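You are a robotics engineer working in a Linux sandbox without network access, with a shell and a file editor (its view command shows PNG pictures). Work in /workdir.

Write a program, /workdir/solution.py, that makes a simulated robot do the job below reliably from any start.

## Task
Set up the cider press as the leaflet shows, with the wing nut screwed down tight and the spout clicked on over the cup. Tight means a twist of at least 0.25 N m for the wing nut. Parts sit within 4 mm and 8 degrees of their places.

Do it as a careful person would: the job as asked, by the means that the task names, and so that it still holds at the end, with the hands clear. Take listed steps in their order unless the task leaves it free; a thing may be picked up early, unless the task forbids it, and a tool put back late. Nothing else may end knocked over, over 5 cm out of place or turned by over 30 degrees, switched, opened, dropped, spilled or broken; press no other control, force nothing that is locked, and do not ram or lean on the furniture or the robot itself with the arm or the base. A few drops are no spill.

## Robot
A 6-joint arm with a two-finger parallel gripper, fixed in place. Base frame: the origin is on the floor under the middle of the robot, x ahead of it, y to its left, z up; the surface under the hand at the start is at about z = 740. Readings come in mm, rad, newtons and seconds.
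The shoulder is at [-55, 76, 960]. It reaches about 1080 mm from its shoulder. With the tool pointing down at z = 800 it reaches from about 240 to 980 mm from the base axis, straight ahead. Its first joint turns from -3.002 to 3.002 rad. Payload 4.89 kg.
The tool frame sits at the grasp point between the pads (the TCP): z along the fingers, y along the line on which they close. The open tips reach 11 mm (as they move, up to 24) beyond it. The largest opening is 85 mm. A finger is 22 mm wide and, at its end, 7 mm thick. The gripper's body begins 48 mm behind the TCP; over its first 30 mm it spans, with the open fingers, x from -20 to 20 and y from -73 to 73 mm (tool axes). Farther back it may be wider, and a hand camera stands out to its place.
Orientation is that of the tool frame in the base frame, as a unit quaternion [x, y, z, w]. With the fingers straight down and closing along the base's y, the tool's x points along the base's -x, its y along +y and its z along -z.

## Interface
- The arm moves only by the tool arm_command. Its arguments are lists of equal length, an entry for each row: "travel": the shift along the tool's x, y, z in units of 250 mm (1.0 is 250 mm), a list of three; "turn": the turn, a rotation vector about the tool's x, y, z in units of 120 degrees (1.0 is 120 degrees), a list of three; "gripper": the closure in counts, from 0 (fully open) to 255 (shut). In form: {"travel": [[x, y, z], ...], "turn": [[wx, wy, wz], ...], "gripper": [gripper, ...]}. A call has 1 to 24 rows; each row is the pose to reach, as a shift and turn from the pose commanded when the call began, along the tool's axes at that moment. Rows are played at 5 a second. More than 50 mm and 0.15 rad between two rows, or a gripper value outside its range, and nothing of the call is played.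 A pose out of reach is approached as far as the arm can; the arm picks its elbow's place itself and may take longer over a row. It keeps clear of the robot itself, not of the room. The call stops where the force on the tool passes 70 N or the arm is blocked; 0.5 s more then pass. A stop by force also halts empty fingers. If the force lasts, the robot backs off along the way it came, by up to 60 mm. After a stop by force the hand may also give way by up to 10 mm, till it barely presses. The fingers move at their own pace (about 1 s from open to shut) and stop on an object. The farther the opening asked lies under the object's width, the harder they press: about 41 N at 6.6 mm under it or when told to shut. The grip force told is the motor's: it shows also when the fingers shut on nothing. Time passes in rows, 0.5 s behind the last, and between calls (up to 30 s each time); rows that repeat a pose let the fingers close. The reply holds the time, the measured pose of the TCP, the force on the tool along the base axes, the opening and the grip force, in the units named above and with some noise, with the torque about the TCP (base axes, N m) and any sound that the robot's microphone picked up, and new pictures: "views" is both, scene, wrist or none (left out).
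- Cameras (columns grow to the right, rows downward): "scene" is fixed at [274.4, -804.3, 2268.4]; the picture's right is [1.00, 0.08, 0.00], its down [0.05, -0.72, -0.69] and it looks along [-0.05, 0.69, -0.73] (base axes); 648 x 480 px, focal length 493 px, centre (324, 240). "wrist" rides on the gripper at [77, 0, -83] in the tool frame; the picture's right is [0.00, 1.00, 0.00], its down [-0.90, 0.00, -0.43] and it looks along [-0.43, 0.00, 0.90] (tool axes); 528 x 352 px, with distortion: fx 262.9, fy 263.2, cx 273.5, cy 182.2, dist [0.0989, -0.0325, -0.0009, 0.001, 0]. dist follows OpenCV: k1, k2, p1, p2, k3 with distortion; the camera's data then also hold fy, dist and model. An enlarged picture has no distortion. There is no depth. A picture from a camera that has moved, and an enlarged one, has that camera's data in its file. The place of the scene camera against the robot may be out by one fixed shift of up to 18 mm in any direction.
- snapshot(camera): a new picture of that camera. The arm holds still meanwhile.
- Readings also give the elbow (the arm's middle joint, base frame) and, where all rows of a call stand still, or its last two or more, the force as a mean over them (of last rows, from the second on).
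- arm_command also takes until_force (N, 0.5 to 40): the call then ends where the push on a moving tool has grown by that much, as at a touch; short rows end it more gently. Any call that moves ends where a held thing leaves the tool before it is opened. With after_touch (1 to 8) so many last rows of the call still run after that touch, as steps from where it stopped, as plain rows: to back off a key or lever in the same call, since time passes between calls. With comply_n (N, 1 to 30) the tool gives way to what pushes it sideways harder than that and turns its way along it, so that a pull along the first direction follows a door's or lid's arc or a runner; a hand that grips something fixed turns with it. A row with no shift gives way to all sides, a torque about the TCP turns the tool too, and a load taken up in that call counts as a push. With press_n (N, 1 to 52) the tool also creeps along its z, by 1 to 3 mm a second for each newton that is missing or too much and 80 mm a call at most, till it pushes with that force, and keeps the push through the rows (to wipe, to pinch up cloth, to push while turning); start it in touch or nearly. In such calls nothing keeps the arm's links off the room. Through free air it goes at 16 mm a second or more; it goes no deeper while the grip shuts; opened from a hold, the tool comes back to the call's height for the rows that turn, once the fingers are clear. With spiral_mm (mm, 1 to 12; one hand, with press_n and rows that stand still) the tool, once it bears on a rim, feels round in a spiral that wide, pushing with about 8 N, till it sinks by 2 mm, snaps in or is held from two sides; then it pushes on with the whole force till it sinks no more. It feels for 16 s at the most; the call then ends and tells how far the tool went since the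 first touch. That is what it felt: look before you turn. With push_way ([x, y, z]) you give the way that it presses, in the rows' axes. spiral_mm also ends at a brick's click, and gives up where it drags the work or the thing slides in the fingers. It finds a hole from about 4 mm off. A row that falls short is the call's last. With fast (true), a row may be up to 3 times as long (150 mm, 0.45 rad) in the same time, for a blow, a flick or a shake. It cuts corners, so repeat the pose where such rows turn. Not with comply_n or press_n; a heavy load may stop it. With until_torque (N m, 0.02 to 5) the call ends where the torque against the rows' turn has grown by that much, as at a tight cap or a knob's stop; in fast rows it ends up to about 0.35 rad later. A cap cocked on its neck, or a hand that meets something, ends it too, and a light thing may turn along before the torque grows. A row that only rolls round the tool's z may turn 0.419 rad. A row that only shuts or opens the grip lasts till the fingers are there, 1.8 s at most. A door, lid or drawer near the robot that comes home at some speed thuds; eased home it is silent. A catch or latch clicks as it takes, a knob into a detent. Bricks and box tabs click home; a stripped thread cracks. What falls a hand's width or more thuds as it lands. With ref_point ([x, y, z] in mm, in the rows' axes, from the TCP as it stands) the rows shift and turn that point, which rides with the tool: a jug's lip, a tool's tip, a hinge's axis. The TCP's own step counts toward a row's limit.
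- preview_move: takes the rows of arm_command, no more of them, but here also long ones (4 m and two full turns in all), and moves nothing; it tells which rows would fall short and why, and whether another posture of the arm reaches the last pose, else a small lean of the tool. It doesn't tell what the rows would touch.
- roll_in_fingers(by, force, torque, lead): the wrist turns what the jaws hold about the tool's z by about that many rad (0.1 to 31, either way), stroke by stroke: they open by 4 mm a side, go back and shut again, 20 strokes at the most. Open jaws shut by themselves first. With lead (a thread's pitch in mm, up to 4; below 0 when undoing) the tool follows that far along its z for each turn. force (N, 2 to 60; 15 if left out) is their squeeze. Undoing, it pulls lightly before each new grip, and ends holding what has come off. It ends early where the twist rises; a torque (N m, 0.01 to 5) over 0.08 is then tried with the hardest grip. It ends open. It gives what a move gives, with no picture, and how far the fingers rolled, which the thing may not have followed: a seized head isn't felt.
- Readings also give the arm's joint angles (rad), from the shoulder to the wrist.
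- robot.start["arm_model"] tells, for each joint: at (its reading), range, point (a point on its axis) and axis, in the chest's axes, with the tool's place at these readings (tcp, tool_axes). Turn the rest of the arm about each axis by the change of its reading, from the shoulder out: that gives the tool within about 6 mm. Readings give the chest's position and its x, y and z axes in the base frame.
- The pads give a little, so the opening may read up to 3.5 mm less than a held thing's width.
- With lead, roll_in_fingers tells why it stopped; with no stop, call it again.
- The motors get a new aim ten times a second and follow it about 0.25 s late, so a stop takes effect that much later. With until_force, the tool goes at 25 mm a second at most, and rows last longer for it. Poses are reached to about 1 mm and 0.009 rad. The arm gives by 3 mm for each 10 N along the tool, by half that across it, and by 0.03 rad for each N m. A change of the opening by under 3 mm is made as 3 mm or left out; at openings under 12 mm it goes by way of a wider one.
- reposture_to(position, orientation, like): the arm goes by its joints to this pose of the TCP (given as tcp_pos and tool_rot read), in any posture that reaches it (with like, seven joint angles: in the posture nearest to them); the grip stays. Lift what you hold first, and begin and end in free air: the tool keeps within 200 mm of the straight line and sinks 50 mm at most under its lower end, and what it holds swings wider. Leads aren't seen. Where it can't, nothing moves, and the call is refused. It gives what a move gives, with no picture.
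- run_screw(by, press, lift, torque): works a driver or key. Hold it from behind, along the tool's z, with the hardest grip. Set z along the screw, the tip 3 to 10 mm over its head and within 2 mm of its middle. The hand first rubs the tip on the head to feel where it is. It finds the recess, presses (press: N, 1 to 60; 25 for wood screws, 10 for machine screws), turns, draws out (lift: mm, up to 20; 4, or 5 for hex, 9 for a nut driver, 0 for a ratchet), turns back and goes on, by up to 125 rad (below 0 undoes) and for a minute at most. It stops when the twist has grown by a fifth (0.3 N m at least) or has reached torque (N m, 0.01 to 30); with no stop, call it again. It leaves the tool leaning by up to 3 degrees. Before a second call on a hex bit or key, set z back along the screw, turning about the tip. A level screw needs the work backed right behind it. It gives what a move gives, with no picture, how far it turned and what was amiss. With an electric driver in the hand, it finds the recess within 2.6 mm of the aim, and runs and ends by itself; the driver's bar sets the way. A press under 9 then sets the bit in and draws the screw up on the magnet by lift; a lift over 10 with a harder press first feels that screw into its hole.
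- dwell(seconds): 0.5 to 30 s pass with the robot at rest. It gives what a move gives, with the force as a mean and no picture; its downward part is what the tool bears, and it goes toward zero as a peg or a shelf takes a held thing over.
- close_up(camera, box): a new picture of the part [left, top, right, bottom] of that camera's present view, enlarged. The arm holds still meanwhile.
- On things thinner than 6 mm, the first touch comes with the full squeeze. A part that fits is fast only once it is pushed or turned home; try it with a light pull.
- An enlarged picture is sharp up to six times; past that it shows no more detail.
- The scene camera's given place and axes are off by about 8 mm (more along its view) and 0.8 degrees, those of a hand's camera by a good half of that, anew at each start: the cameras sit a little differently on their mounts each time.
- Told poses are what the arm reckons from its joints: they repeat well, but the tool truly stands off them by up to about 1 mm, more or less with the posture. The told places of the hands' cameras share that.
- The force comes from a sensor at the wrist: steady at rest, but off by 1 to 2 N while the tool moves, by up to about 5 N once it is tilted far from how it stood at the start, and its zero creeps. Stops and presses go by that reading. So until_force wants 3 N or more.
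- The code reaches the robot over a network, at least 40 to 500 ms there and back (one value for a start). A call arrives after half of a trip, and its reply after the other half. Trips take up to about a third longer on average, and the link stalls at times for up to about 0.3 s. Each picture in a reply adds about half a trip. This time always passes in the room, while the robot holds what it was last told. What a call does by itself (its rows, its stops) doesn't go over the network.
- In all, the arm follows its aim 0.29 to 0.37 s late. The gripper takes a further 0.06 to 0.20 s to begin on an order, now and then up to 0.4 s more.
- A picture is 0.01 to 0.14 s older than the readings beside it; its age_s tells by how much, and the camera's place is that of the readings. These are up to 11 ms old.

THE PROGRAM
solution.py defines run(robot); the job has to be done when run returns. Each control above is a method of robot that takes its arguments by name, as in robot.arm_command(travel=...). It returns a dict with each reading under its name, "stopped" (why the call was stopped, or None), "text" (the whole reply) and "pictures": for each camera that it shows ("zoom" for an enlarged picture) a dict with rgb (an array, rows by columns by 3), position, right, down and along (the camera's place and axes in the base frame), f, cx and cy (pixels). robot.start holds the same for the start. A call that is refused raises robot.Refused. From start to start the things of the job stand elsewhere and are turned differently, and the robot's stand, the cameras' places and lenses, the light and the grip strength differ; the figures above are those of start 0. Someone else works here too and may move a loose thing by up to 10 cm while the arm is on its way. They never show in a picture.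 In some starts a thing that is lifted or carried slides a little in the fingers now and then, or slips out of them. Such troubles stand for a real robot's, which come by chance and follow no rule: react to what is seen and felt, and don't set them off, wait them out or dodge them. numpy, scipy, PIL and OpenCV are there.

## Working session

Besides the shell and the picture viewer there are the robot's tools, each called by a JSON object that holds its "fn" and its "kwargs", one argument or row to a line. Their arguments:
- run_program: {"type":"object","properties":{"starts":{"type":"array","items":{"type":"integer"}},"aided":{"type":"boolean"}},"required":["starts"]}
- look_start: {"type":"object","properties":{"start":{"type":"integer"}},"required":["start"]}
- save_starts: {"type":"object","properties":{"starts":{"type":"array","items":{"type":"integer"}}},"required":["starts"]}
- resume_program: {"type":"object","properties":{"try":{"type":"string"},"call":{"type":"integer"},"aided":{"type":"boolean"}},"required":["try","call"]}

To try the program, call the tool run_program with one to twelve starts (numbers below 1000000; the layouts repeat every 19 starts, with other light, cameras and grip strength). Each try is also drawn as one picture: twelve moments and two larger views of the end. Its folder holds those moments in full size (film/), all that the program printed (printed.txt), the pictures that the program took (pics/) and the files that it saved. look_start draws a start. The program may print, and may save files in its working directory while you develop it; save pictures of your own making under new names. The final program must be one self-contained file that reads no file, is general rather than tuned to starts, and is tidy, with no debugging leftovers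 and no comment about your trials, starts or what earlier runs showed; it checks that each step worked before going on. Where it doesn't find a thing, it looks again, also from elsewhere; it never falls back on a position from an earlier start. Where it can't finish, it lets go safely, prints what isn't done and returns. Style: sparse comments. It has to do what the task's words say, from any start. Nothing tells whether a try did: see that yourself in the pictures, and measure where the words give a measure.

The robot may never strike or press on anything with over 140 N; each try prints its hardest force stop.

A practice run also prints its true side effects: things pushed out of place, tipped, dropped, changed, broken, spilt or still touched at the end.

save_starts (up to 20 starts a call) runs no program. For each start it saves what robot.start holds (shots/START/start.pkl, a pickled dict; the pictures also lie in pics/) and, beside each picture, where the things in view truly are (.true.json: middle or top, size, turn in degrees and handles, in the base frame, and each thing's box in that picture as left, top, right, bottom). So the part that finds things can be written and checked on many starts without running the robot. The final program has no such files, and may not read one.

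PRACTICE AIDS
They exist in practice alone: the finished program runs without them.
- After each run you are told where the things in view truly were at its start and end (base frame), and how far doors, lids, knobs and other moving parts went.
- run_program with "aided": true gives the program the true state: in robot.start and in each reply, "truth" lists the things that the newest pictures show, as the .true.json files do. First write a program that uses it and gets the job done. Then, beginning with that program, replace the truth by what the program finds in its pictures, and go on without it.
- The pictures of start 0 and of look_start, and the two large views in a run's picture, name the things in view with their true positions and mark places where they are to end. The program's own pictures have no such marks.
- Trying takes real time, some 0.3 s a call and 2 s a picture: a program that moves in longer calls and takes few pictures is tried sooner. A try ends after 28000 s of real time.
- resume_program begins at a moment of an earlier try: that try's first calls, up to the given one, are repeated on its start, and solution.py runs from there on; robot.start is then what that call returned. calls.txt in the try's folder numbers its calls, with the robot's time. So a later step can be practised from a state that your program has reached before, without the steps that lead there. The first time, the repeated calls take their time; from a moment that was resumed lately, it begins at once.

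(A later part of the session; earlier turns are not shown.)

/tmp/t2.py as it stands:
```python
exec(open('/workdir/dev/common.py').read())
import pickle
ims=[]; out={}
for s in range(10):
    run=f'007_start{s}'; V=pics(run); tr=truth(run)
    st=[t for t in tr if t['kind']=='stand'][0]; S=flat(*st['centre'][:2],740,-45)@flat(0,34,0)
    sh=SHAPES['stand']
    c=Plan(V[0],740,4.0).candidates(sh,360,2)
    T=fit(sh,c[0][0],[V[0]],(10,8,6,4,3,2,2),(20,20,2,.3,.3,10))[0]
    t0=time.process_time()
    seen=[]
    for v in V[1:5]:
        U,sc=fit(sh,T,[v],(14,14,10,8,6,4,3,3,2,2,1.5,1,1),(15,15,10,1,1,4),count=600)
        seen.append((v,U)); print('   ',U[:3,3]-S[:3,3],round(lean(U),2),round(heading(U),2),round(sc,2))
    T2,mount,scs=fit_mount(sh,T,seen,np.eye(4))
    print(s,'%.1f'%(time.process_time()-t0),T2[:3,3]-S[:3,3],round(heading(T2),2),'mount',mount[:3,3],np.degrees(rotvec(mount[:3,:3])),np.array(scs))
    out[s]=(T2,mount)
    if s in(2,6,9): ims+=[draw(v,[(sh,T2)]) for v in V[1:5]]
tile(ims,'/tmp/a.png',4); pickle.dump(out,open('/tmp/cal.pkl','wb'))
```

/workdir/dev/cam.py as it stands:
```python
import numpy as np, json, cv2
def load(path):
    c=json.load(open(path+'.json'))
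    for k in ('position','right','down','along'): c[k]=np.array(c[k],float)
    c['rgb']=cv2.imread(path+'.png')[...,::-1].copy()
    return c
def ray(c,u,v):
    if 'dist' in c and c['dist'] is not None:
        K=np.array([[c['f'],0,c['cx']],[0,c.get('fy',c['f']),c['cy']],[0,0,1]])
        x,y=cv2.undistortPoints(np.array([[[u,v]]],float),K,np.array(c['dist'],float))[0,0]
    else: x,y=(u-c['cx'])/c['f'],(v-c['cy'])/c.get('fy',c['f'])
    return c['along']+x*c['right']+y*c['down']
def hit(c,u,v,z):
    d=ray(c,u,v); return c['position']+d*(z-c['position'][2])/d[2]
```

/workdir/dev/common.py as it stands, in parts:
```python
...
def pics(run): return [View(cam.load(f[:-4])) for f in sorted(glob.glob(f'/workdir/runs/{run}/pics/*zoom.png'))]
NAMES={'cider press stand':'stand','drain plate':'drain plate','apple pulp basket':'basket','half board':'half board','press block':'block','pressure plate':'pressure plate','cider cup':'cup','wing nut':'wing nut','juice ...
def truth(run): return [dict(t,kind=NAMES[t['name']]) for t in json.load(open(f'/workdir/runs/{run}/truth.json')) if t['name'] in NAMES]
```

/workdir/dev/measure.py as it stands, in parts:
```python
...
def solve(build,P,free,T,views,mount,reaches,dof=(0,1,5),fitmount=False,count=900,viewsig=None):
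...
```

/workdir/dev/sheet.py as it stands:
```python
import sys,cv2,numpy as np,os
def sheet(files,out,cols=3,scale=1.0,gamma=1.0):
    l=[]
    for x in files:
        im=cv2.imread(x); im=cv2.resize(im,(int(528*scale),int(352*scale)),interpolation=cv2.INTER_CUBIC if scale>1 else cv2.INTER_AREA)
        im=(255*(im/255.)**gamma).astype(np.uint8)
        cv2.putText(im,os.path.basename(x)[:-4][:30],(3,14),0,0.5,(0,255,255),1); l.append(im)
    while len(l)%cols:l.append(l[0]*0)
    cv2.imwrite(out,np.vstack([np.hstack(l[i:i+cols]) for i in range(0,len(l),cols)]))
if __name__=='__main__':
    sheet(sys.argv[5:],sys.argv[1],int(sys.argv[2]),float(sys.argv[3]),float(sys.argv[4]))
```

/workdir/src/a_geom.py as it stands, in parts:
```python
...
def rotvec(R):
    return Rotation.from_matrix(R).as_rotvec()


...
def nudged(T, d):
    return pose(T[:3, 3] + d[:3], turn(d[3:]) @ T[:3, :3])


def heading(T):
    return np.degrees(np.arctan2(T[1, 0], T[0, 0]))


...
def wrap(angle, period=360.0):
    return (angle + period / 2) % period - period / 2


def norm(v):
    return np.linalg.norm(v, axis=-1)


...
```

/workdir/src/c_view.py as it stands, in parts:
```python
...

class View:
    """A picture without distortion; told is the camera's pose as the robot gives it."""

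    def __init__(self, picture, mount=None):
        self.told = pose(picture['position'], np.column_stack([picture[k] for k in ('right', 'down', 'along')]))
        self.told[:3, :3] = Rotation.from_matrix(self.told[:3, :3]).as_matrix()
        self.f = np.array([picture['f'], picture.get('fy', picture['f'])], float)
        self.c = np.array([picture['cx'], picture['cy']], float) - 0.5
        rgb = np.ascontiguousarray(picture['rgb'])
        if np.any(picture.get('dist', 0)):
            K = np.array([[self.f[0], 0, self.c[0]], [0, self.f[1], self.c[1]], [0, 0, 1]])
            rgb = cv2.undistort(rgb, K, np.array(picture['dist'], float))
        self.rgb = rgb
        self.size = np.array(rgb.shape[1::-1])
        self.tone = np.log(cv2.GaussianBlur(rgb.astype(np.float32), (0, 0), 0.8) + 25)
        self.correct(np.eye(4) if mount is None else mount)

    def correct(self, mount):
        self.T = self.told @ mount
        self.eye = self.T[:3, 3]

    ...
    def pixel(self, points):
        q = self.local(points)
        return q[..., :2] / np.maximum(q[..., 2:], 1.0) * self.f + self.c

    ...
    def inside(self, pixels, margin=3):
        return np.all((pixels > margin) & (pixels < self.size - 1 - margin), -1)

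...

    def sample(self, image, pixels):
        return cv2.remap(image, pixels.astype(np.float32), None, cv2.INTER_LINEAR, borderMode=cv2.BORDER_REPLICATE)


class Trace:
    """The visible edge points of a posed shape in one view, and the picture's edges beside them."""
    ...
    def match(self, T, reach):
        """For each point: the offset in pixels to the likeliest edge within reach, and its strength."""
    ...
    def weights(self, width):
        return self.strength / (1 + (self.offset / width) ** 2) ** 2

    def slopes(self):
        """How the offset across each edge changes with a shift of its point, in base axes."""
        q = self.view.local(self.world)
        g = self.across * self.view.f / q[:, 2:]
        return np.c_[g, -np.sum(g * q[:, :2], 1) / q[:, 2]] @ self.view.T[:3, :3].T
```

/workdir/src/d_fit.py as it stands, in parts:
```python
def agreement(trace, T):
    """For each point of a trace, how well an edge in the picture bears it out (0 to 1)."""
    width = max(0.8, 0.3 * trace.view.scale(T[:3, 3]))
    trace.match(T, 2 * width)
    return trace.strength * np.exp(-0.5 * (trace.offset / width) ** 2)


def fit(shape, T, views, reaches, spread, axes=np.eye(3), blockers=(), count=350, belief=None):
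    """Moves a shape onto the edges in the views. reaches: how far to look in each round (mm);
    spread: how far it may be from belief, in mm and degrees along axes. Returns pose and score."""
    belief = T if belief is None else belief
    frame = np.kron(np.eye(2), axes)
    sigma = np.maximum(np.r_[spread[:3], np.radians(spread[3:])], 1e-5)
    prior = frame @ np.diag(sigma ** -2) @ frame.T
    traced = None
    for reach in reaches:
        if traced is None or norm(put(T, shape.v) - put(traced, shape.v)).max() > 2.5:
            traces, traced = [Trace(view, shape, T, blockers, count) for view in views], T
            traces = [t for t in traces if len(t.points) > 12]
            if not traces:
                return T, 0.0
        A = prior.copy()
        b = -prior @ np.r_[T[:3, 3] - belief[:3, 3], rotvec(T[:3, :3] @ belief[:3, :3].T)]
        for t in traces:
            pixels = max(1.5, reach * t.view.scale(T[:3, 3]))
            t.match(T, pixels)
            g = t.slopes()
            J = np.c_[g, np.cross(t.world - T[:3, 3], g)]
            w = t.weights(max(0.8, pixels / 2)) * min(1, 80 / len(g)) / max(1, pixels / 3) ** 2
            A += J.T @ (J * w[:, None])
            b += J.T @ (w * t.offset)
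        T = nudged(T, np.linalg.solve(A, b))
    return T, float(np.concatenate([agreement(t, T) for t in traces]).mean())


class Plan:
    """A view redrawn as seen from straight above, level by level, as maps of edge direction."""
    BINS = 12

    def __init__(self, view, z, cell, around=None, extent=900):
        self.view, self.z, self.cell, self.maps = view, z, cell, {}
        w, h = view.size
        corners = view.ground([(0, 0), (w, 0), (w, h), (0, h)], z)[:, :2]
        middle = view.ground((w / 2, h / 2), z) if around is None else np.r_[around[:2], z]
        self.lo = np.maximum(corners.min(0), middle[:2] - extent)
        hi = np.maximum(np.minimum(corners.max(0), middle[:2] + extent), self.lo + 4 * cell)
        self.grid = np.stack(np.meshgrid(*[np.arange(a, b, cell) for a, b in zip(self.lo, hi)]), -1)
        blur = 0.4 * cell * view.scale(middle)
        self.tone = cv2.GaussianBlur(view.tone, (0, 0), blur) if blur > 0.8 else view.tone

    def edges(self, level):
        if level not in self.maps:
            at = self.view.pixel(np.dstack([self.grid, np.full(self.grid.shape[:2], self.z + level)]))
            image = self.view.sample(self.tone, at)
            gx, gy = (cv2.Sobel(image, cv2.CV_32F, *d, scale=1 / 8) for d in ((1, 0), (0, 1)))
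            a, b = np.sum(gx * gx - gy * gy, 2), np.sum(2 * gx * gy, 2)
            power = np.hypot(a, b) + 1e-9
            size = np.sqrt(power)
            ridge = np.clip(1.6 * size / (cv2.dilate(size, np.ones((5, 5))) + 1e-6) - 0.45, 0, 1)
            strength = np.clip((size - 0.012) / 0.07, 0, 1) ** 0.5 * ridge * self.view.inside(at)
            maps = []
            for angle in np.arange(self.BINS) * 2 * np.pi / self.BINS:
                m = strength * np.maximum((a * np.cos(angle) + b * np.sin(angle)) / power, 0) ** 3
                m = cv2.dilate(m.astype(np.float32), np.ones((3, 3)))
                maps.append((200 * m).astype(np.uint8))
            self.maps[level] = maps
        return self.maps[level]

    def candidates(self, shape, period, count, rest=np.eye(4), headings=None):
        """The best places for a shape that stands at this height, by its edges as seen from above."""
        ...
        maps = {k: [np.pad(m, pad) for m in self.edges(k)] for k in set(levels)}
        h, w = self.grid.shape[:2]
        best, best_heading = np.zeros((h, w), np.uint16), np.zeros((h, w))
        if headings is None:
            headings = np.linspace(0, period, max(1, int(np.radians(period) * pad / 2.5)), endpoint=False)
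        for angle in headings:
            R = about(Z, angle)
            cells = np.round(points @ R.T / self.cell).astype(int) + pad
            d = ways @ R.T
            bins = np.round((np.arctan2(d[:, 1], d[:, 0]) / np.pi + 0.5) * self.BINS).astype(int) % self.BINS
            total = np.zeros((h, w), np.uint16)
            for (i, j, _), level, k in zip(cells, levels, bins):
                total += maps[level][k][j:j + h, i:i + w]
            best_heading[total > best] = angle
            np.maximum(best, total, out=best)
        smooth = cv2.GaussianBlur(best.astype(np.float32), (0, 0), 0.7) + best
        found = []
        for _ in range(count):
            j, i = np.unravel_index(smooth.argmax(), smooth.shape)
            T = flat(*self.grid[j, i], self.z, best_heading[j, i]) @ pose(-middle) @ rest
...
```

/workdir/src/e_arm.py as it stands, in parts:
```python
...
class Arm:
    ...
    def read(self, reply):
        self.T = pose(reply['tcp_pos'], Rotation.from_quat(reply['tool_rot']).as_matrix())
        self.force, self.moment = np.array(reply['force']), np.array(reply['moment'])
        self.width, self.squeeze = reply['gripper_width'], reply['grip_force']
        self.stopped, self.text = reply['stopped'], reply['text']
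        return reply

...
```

View /tmp/a.png

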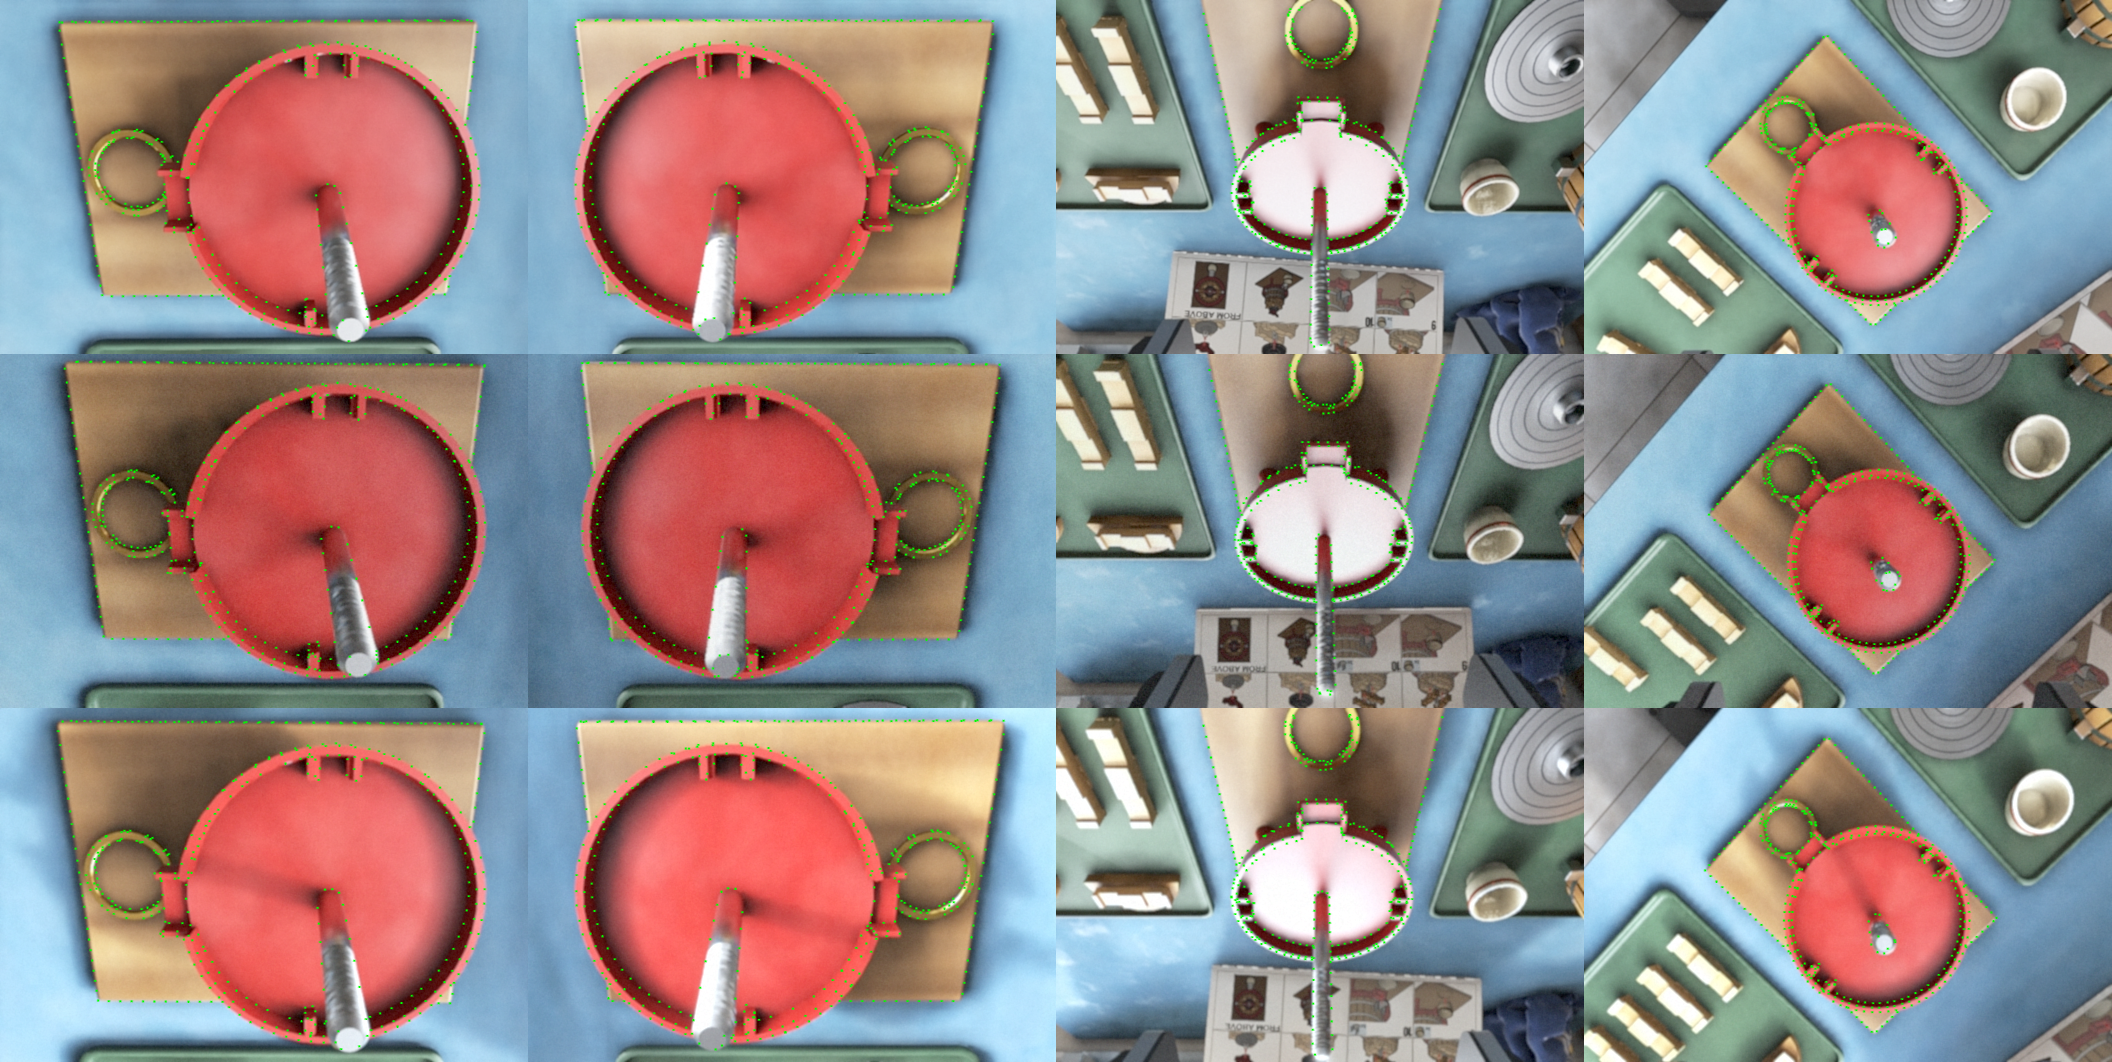

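```bash
cd /workdir; python3 - <<'E'
s=open('src/c_view.py').read()
s=s.replace('''class View:
''','''BINS = 12


def edge_maps(image):
    """For each of BINS directions, how surely an edge of that direction passes through each pixel."""
    gx, gy = (cv2.Sobel(image, cv2.CV_32F, *d, scale=1 / 8) for d in ((1, 0), (0, 1)))
    a, b = np.sum(gx * gx - gy * gy, 2), np.sum(2 * gx * gy, 2)
    power = np.hypot(a, b) + 1e-9
    size = np.sqrt(power)
    ridge = np.clip(1.6 * size / (cv2.dilate(size, np.ones((5, 5))) + 1e-6) - 0.45, 0, 1)
    strength = np.clip((size - 0.012) / 0.07, 0, 1) ** 0.5 * ridge
    angles = np.arange(BINS) * 2 * np.pi / BINS
    return [(200 * strength * np.maximum((a * np.cos(t) + b * np.sin(t)) / power, 0) ** 3).astype(np.uint8) for t in angles]


def bin_of(ways):
    return np.round((np.arctan2(ways[:, 1], ways[:, 0]) / np.pi + 0.5) * BINS).astype(int) % BINS


class View:
''',1)
s=s.replace('''        self.correct(np.eye(4) if mount is None else mount)
''','''        self.maps = {}
        self.correct(np.eye(4) if mount is None else mount)
''',1)
s=s.replace('''    def sample(self, image, pixels):''','''    def edges(self, width):
        """The edge maps, smeared over this many pixels and with an empty border."""
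        if width not in self.maps:
            if width == 0:
                self.maps[0] = edge_maps(self.tone)
            else:
                disc = cv2.getStructuringElement(cv2.MORPH_ELLIPSE, (2 * width - 1, 2 * width - 1))
                maps = [cv2.GaussianBlur(cv2.dilate(m, disc), (0, 0), 0.6 * width) for m in self.edges(0)]
                self.maps[width] = np.pad(maps, ((0, 0), (1, 1), (1, 1)))
        return self.maps[width]

    def sample(self, image, pixels):''',1)
open('src/c_view.py','w').write(s)

s=open('src/d_fit.py').read()
a=s.index('def fit(shape'); b=s.index('class Plan')
s=s[:a]+'''def traces_of(shape, T, views, blockers, count):
    return [t for t in (Trace(view, shape, T, blockers, count) for view in views) if len(t.points) > 12]


def search(traces, T, spread, size):
    """The best pose near T, out of a swarm that is drawn together round by round."""
    random = np.random.default_rng(0)
    tables = []
    for t in traces:
        t.match(T, 1)
        use = np.linspace(0, len(t.at) - 1, min(len(t.at), 220 // len(traces) + 30)).astype(int)
        flow = [t.view.pixel(put(nudged(T, 0.01 * d), t.points[use])) - t.at[use] for d in spread.T]
        tables.append((t.view, t.at[use] + 1.5, bin_of(t.across[use, ::-1] * [-1, 1]), np.float32(flow) * 100))
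    scale = np.mean([t.view.scale(T[:3, 3]) for t in traces])
    effect = np.mean([np.sqrt(np.mean(flow ** 2, (1, 2))) for *_, flow in tables], 0) + 1e-9
    swarm = random.normal(size=(6000, 6)).astype(np.float32)
    swarm[0] = 0
    for share in (1, 0.7, 0.5, 0.35, 0.25):
        width = int(np.clip(round(share * scale * np.clip(size / 25, 1.2, 2.5)), 1, 9))
        merit = -0.004 * np.sum(swarm ** 2, 1)
        for view, at, bins, flow in tables:
            i, j = (np.clip((at[:, k] + swarm @ flow[..., k]).astype(int), 0, view.size[k] + 1) for k in (0, 1))
            merit += view.edges(width)[bins, j, i].mean(1) / 200 / len(tables)
        best = swarm[np.argsort(-merit)[:80]]
        jitter = random.normal(size=(2000, 6)) * np.minimum(0.5, 0.6 * width / effect)
        swarm = np.vstack([best, np.repeat(best, 25, 0) + jitter]).astype(np.float32)
    return nudged(T, spread @ best[0])


def fit(shape, belief, views, doubt, axes=np.eye(3), blockers=(), count=350):
    """Moves a shape onto the edges in the views. doubt: how far it may be from the belief, in mm and
    degrees along axes. Returns the pose and how well the pictures bear it out."""
    spread = np.kron(np.eye(2), axes) * np.maximum(np.r_[doubt[:3], np.radians(doubt[3:])], 1e-5)
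    prior = np.linalg.inv(spread @ spread.T)
    traces = traces_of(shape, belief, views, blockers, count)
    if not traces:
        return belief, 0.0
    T = search(traces, belief, spread, shape.radius)
    traces = traces_of(shape, T, views, blockers, count)
    if not traces:
        return T, 0.0
    for reach in (1.5, 1.5, 1.2, 1, 0.8, 0.8, 0.6, 0.6):
        A = prior.copy()
        b = -prior @ np.r_[T[:3, 3] - belief[:3, 3], rotvec(T[:3, :3] @ belief[:3, :3].T)]
        for t in traces:
            pixels = max(1.5, reach * t.view.scale(T[:3, 3]))
            t.match(T, pixels)
            g = t.slopes()
            J = np.c_[g, np.cross(t.world - T[:3, 3], g)]
            w = t.weights(max(0.8, pixels / 2)) * min(1, 80 / len(g)) / max(1, pixels / 3) ** 2
            A += J.T @ (J * w[:, None])
            b += J.T @ (w * t.offset)
        T = nudged(T, np.linalg.solve(A, b))
    return T, float(np.concatenate([agreement(t, T) for t in traces]).mean())


'''+s[b:]
a=s.index("            image = self.view.sample(self.tone, at)"); b=s.index("        return self.maps[level]")
s=s[:a]+'''            maps = edge_maps(self.view.sample(self.tone, at))
            self.maps[level] = [cv2.dilate(m * self.view.inside(at), np.ones((3, 3))) for m in maps]
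'''+s[b:]
s=s.replace("    BINS = 12\n","")
s=s.replace('''            d = ways @ R.T
            bins = np.round((np.arctan2(d[:, 1], d[:, 0]) / np.pi + 0.5) * self.BINS).astype(int) % self.BINS
''','').replace("zip(cells, levels, bins)","zip(cells, levels, bin_of(ways @ R.T))")
open('src/d_fit.py','w').write(s)
E
sed -i 's/T=fit(sh,c\[0\]\[0\],\[V\[0\]\],(10,8,6,4,3,2,2),(20,20,2,.3,.3,10))\[0\]/T=fit(sh,c[0][0],[V[0]],(4,4,3,.3,.3,2))[0]/; s/fit(sh,T,\[v\],(14,14,10,8,6,4,3,3,2,2,1.5,1,1),(15,15,10,1,1,4),count=600)/fit(sh,T,[v],(7,7,5,.6,.6,1.2),count=600)/' /tmp/t2.py; python3 /tmp/t2.py
```

```text
    [ 5.4  -0.96 -4.35] 0.38 -45.37 0.7
    [-8.82 -0.91 -4.47] 0.15 -45.37 0.69
    [-0.12  8.55 -3.47] 0.34 -45.29 0.69
    [ 2.95  4.09 -5.93] 0.39 -45.35 0.71
0 1.1 [-1.76 -0.83 -0.91] -45.19 mount [-3.87 -1.25 -5.21] [ 0.26 -0.11 -0.22] [0.69 0.69 0.62 0.68]
    [-2.11  0.81  5.22] 0.25 -45.6 0.67
    [ 3.13 -0.14  5.88] 0.27 -45.67 0.67
    [-1.39 -2.83  2.38] 0.44 -45.68 0.66
    [-0.06 -1.17  4.84] 0.2 -45.69 0.69
1 1.1 [ 0.28  0.45 -0.4 ] -45.25 mount [ 2.5  -0.95  5.82] [-0.06 -0.07 -0.4 ] [0.67 0.66 0.63 0.68]
    [ 3.79 -2.73 -1.62] 0.17 -44.93 0.63
    [-0.49  3.15 -1.04] 0.42 -45.02 0.64
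    [ 5.12  3.65 -0.51] 0.26 -44.97 0.57
    [ 4.63 -0.76 -3.38] 0.42 -44.82 0.7
2 1.0 [1.46 0.29 0.1 ] -44.76 mount [-2.23 -2.26 -3.27] [ 0.04  0.41 -0.05] [0.63 0.6  0.56 0.67]
    [2.32 7.29 2.95] 0.33 -44.65 0.65
    [ 0.22 -4.83  3.28] 0.5 -44.74 0.64
    [-4.94  2.1  -0.33] 0.27 -44.66 0.61
    [-1.54  5.48  2.78] 0.07 -44.67 0.65
3 1.0 [ 1.24  1.24 -1.19] -44.63 mount [-5.28 -1.1   4.52] [-0.36  0.06 -0.02] [0.64 0.61 0.6  0.61]
    [-1.72  2.19 -0.52] 0.23 -45.42 0.71
    [-2.53 -0.83 -1.02] 0.23 -45.4 0.72
    [-2.8   2.26 -2.76] 0.39 -45.31 0.72
    [-2.92  2.01 -1.04] 0.12 -45.42 0.73
4 1.0 [-2.13  0.66 -0.77] -45.33 mount [-0.31 -0.13 -0.02] [-0.12 -0.12 -0.12] [0.69 0.72 0.69 0.73]
    [-2.34 -0.36 -6.76] 0.8 -45.21 0.7
    [ 0.84 -1.5  -6.79] 0.73 -45.1 0.67
    [-10.92  -1.92  -3.76] 0.07 -44.87 0.16
    [-12.26   0.31  -4.34] 0.15 -44.9 0.12
5 1.1 [-3.79 -0.99 -2.06] -45.09 mount [-1.09  0.94 -3.78] [-0.69 -0.01 -0.06] [0.35 0.36 0.14 0.11]
    [ 0.77  3.14 -3.48] 0.38 -45.28 0.62
    [ 0.57 -1.68 -3.38] 0.66 -45.49 0.63
    [-0.15  3.73 -5.61] 0.23 -45.48 0.53
    [-1.73  2.06 -3.66] 0.51 -45.14 0.65
6 1.1 [ 0.56  0.9  -0.63] -45.21 mount [-5.77  2.66 -2.42] [-0.01  0.54  0.12] [0.61 0.59 0.48 0.62]
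    [-0.62  7.04 -2.03] 0.64 -45.3 0.66
    [-0.12 -6.32 -2.77] 0.25 -45.08 0.64
    [-3.83  2.73 -4.82] 0.27 -45.91 0.23
    [-5.45  6.11 -3.04] 0.08 -46.64 0.15
7 1.0 [-0.26  0.09  2.09] -45.29 mount [-1.22  3.19 -2.55] [-0.5  -0.45 -0.15] [0.65 0.64 0.19 0.12]
    [-8.8   4.83  7.99] 0.3 -44.9 0.68
    [ 8.23 -2.58  8.41] 0.45 -44.8 0.67
    [-5.   -8.49  1.41] 0.3 -44.98 0.66
    [-7.15 -2.4   9.22] 0.22 -44.7 0.7
8 0.9 [-0.4   1.13  0.69] -44.77 mount [1.12 3.27 9.93] [-0.21  0.31  0.05] [0.68 0.63 0.63 0.7 ]
    [0.45 0.93 4.81] 0.23 -45.08 0.59
    [1.96 1.7  5.36] 0.21 -45.22 0.59
    [ 0.71 -0.34  3.32] 0.29 -45.13 0.53
    [2.21 1.25 3.49] 0.2 -45.17 0.6
9 1.0 [1.12 1.4  0.16] -45.28 mount [ 2.47 -1.94  3.98] [-0.03 -0.27  0.07] [0.58 0.55 0.52 0.57]
```

```bash
cd /workdir; cat > /tmp/t3.py <<'E'
exec(open('/workdir/dev/common.py').read())
import pickle
cal=pickle.load(open('/tmp/cal.pkl','rb'))
N={'drain plate':1,'basket':1,'half board':2,'block':4,'pressure plate':1,'wing nut':1,'cup':1,'spout':1,'tray':1}
for s in map(int,sys.argv[1:]):
    run=f'007_start{s}'; V=pics(run); tr=truth(run)
    for v in V: v.correct(cal[s][1])
    for side,kinds,vs in (('L',('drain plate','basket','cup','spout','tray'),V[5:7]),('R',('half board','block','pressure plate','wing nut','tray'),V[7:9])):
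        t0=time.process_time()
        plans=[Plan(v,743,1.5,extent=330) for v in vs]; coarse=[Plan(v,740,4) for v in vs]
        for k in kinds:
            sh=SHAPES[k]; res=[]
            for v,p,pc in zip(vs,plans,coarse):
                for T,sc in (pc if k=='tray' else p).candidates(sh,PERIOD[k],N[k]+2):
                    U,s2=fit(sh,T,vs,(2,2,3,.01,.01,3 if PERIOD[k] else .01))
                    c=put(U,sh.middle)
                    if any(norm(c-r[0])<8 for r in res if r[2]>=s2-0.02): continue
                    res=[r for r in res if norm(c-r[0])>=8]+[(c,sc,s2,U)]
            res.sort(key=lambda r:-r[2]); line=''
            for c,sc,s2,U in res[:N[k]+2]:
                t=min(tr,key=lambda t:norm(c[:2]-t['centre'][:2])); d=norm(c[:2]-t['centre'][:2])
                ok=t['kind']==k and d<6
                line+=f" [{'OK' if ok else t['kind'][:5]+str(int(d))} {sc:.2f} {s2:.2f}"+(f" z{U[2,3]:.1f} h{wrap(heading(U)-t['yaw'],180 if k!='spout' else 360):.0f}" if ok else '')+']'
            print(s,k.ljust(14),line)
        print('   t %.1f'%(time.process_time()-t0))
E
(python3 /tmp/t3.py 0 1 2 3 4 > /tmp/o1 &  python3 /tmp/t3.py 6 8 9 > /tmp/o2; wait); cat /tmp/o1 /tmp/o2
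```

```text
0 drain plate     [OK 0.91 0.80 z745.5 h45] [baske13 0.57 0.39] [baske28 0.50 0.31]
0 basket          [OK 0.68 0.65 z744.5 h-0] [drain11 0.58 0.31] [baske17 0.45 0.29]
0 cup             [OK 0.66 0.60 z746.8 h60] [drain4 0.76 0.44]
0 spout           [OK 0.73 0.58 z744.4 h-2] [baske210 0.63 0.55] [baske51 0.62 0.37]
0 tray            [OK 0.74 0.65 z743.4 h-0] [OK 0.52 0.59 z736.0 h-0] [tray40 0.51 0.47]
   t 7.9
0 half board      [OK 0.77 0.76 z745.0 h-0] [OK 0.76 0.75 z745.0 h-0] [block9 0.71 0.45] [block8 0.67 0.45]
0 block           [OK 0.75 0.74 z747.0 h-1] [OK 0.82 0.74 z747.3 h-0] [OK 0.83 0.73 z746.1 h-0] [OK 0.78 0.68 z745.2 h-1] [half 5 0.73 0.63] [half 5 0.76 0.60]
0 pressure plate  [OK 0.84 0.75 z742.6 h45]
0 wing nut        [OK 0.49 0.65 z742.8 h1] [press1 0.60 0.39] [half 27 0.42 0.33]
0 tray            [block30 0.89 0.71] [block33 0.46 0.56] [block46 0.56 0.51]
   t 8.9
1 drain plate     [OK 0.75 0.76 z745.7 h52] [baske14 0.58 0.34] [baske33 0.46 0.31]
1 basket          [OK 0.66 0.65 z745.5 h-0] [drain10 0.46 0.36] [baske19 0.43 0.26]
1 cup             [OK 0.54 0.67 z749.6 h65] [drain5 0.74 0.43] [drain4 0.77 0.42]
1 spout           [OK 0.70 0.73 z747.7 h-0] [baske200 0.60 0.58] [baske61 0.59 0.36]
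1 tray            [baske73 0.56 0.64] [baske54 0.40 0.35] [baske59 0.39 0.29]
   t 6.2
1 half board      [OK 0.75 0.73 z745.8 h-0] [OK 0.75 0.71 z745.6 h-0] [half 12 0.60 0.46] [block5 0.63 0.43]
1 block           [OK 0.79 0.75 z746.5 h-0] [OK 0.76 0.71 z747.1 h0] [OK 0.75 0.70 z747.6 h-0] [half 4 0.70 0.59] [OK 0.81 0.58 z745.5 h-0] [half 3 0.70 0.57]
1 pressure plate  [OK 0.83 0.75 z744.7 h45] [half 29 0.34 0.26]
1 wing nut        [press1 0.57 0.38] [half 30 0.43 0.31] [half 29 0.43 0.30]
1 tray            [block26 0.84 0.73] [block31 0.52 0.57] [block32 0.56 0.49]
   t 7.9
2 drain plate     [OK 0.88 0.75 z747.7 h45] [baske16 0.58 0.46] [drain9 0.46 0.40]
2 basket          [OK 0.65 0.61 z745.8 h0] [drain9 0.57 0.29] [baske13 0.42 0.25]
2 cup             [OK 0.78 0.63 z746.6 h45] [drain5 0.74 0.42] [drain4 0.74 0.40]
2 spout           [OK 0.75 0.55 z743.7 h1] [baske209 0.61 0.53] [baske208 0.60 0.48]
2 tray            [baske74 0.58 0.65] [drain62 0.58 0.42] [baske53 0.44 0.30]
   t 8.0
2 half board      [OK 0.70 0.64 z745.1 h0] [OK 0.71 0.63 z745.2 h0] [block7 0.65 0.47] [block9 0.63 0.42]
2 block           [OK 0.75 0.78 z743.5 h1] [OK 0.78 0.73 z746.3 h0] [OK 0.72 0.71 z749.4 h1] [OK 0.72 0.66 z746.7 h0] [half 4 0.63 0.54] [half 3 0.62 0.50]
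2 pressure plate  [OK 0.78 0.70 z745.0 h45] [block26 0.35 0.23] [half 28 0.33 0.20]
2 wing nut        [press2 0.51 0.32] [half 27 0.42 0.25] [half 38 0.41 0.22]
2 tray            [block35 0.90 0.60] [block31 0.52 0.54] [block47 0.55 0.35]
   t 8.6
3 drain plate     [OK 0.89 0.77 z745.4 h45] [baske16 0.59 0.37] [baske28 0.47 0.27]
3 basket          [OK 0.65 0.60 z745.1 h0] [drain9 0.58 0.28] [baske13 0.43 0.25]
3 cup             [OK 0.67 0.62 z747.7 h45] [drain1 0.78 0.43]
3 spout           [OK 0.72 0.64 z744.2 h1] [drain46 0.60 0.39] [drain48 0.58 0.33]
3 tray            [OK 0.78 0.62 z743.9 h0] [tray43 0.52 0.42] [tray49 0.44 0.36]
   t 6.1
3 half board      [OK 0.75 0.69 z746.1 h0] [OK 0.74 0.66 z746.2 h0] [half 11 0.63 0.47] [half 9 0.64 0.47]
3 block           [OK 0.81 0.64 z745.5 h0] [OK 0.79 0.63 z746.9 h0] [half 2 0.68 0.60] [OK 0.73 0.58 z746.3 h0] [half 3 0.71 0.55] [OK 0.81 0.52 z745.4 h0]
3 pressure plate  [OK 0.77 0.67 z745.0 h45] [block47 0.42 0.29]
3 wing nut        [press3 0.51 0.34] [half 32 0.43 0.29] [half 208 0.45 0.28]
3 tray            [block49 0.83 0.54] [block13 0.43 0.44] [block50 0.49 0.37]
   t 6.9
4 drain plate     [OK 0.81 0.81 z744.2 h41] [baske11 0.55 0.38] [baske32 0.50 0.32]
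4 basket          [OK 0.69 0.69 z744.6 h-1] [drain11 0.51 0.32] [baske13 0.44 0.25]
4 cup             [OK 0.85 0.76 z746.1 h41] [drain7 0.73 0.43] [drain2 0.54 0.41]
4 spout           [tray61 0.82 0.73] [baske191 0.64 0.59] [drain45 0.59 0.34]
4 tray            [OK 0.61 0.64 z743.4 h-1] [tray45 0.38 0.35] [tray51 0.41 0.33]
   t 5.2
4 half board      [OK 0.77 0.83 z745.2 h-0] [OK 0.77 0.82 z744.9 h-0] [half 13 0.64 0.54] [block5 0.64 0.45]
4 block           [OK 0.77 0.78 z746.8 h-0] [OK 0.78 0.77 z746.4 h-0] [OK 0.78 0.77 z747.4 h-0] [OK 0.81 0.74 z747.2 h0] [half 5 0.72 0.74] [half 5 0.75 0.66]
4 pressure plate  [OK 0.86 0.79 z742.8 h45]
4 wing nut        [press2 0.60 0.42] [half 30 0.40 0.31] [half 36 0.40 0.28]
4 tray            [OK 0.80 0.75 z743.7 h-0] [block34 0.44 0.56] [tray44 0.54 0.50]
   t 5.9
6 drain plate     [OK 0.89 0.73 z746.7 h45] [baske15 0.62 0.45] [drain8 0.49 0.37]
6 basket          [OK 0.65 0.61 z746.1 h-0] [drain10 0.58 0.31] [baske14 0.47 0.27]
6 cup             [OK 0.79 0.57 z746.5 h45] [drain3 0.71 0.44] [drain5 0.74 0.41]
6 spout           [tray156 0.70 0.47] [baske209 0.60 0.45] [baske65 0.60 0.38]
6 tray            [OK 0.79 0.68 z737.5 h-0] [OK 0.57 0.67 z744.7 h-0] [tray43 0.56 0.50]
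   t 7.8
6 half board      [OK 0.70 0.62 z746.7 h-0] [OK 0.72 0.55 z745.5 h0] [block10 0.63 0.47] [block8 0.64 0.44]
6 block           [OK 0.66 0.72 z743.2 h-0] [OK 0.79 0.72 z745.9 h-0] [OK 0.79 0.66 z745.1 h-0] [OK 0.74 0.61 z745.9 h0] [half 4 0.65 0.52] [half 4 0.63 0.48]
6 pressure plate  [OK 0.77 0.69 z744.6 h45] [block47 0.38 0.28] [half 28 0.33 0.25]
6 wing nut        [press0 0.55 0.34] [half 37 0.45 0.31] [half 32 0.44 0.30]
6 tray            [OK 0.82 0.69 z744.8 h-0] [block35 0.53 0.49] [tray42 0.51 0.39]
   t 9.2
8 drain plate     [OK 0.82 0.82 z747.6 h45] [baske26 0.48 0.40] [baske16 0.56 0.37]
8 basket          [OK 0.67 0.66 z746.1 h0] [drain11 0.53 0.30] [baske17 0.42 0.26]
8 cup             [OK 0.77 0.68 z747.6 h45] [drain3 0.75 0.42]
8 spout           [baske103 0.70 0.66] [baske210 0.64 0.56] [baske78 0.64 0.45]
8 tray            [baske73 0.61 0.65] [baske74 0.55 0.61] [drain66 0.42 0.51]
   t 8.0
8 half board      [OK 0.76 0.79 z745.5 h0] [OK 0.76 0.74 z745.2 h0] [half 12 0.64 0.54] [half 12 0.62 0.48]
8 block           [OK 0.80 0.76 z746.6 h0] [OK 0.80 0.75 z746.9 h0] [OK 0.76 0.73 z748.7 h-0] [OK 0.76 0.70 z747.4 h0] [half 5 0.72 0.64] [half 4 0.71 0.60]
8 pressure plate  [OK 0.85 0.77 z745.5 h45]
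8 wing nut        [press1 0.58 0.41] [half 27 0.42 0.33] [half 31 0.42 0.31]
8 tray            [OK 0.69 0.75 z738.8 h0] [block31 0.52 0.57] [block37 0.43 0.48]
   t 7.5
9 drain plate     [OK 0.88 0.73 z748.7 h45] [baske16 0.61 0.39] [baske26 0.47 0.24]
9 basket          [OK 0.61 0.54 z746.9 h-0] [drain10 0.58 0.27] [baske14 0.43 0.24]
9 cup             [OK 0.79 0.49 z745.9 h45] [drain4 0.78 0.43] [drain9 0.67 0.39]
9 spout           [OK 0.73 0.73 z746.6 h-0] [baske210 0.63 0.48] [baske66 0.63 0.36]
9 tray            [baske72 0.77 0.63] [drain67 0.53 0.44] [baske52 0.46 0.31]
   t 7.8
9 half board      [OK 0.72 0.50 z746.6 h-0] [OK 0.71 0.49 z746.6 h-0] [block5 0.64 0.42] [block7 0.64 0.40]
9 block           [OK 0.78 0.65 z745.3 h-0] [OK 0.84 0.57 z745.5 h-0] [OK 0.74 0.54 z746.6 h0] [OK 0.70 0.48 z744.3 h-0] [half 2 0.63 0.44] [half 2 0.63 0.39]
9 pressure plate  [OK 0.79 0.68 z746.1 h45] [block46 0.39 0.28] [block3 0.34 0.26]
9 wing nut        [OK 0.61 0.46 z743.7 h1] [press1 0.54 0.31] [half 34 0.46 0.27]
9 tray            [OK 0.86 0.59 z739.3 h-0] [block17 0.45 0.46] [press7 0.53 0.38]
   t 8.4
```

```bash
cd /workdir; f=""; for s in 1 2 3 4 6 7 8 9 0; do f="$f $(ls runs/007_start$s/pics/*zoom.png | tail -1)"; done; for s in 1 4 9; do f="$f $(ls runs/007_start$s/pics/*zoom.png | tail -3 | head -1)"; done; python3 dev/sheet.py /tmp/a.png 3 1.0 0.8 $f; for s in 0 1 2 3 4 5 6 7 8 9; do python3 -c "
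import json
print([ (t['centre'],t['tilt'],t['foot_top_z']) for t in json.load(open('runs/007_start$s/truth.json')) if 'nut' in t['name']])"; done
```

```text
[([822.0, -89.0, 754.0], 0, [740.0, 769.0])]
[([708.0, -16.0, 754.0], 0, [740.0, 769.0])]
[([815.0, -56.0, 756.0], 7, [737.0, 775.0])]
[([899.0, -127.0, 757.0], 10, [736.0, 778.0])]
[([713.0, -34.0, 754.0], 0, [740.0, 769.0])]
[([989.0, -153.0, 754.0], 0, [740.0, 769.0])]
[([757.0, -198.0, 754.0], 0, [740.0, 769.0])]
[([781.0, -139.0, 757.0], 13, [734.0, 780.0])]
[([743.0, -181.0, 754.0], 0, [740.0, 769.0])]
[([803.0, -48.0, 757.0], 14, [734.0, 781.0])]
```

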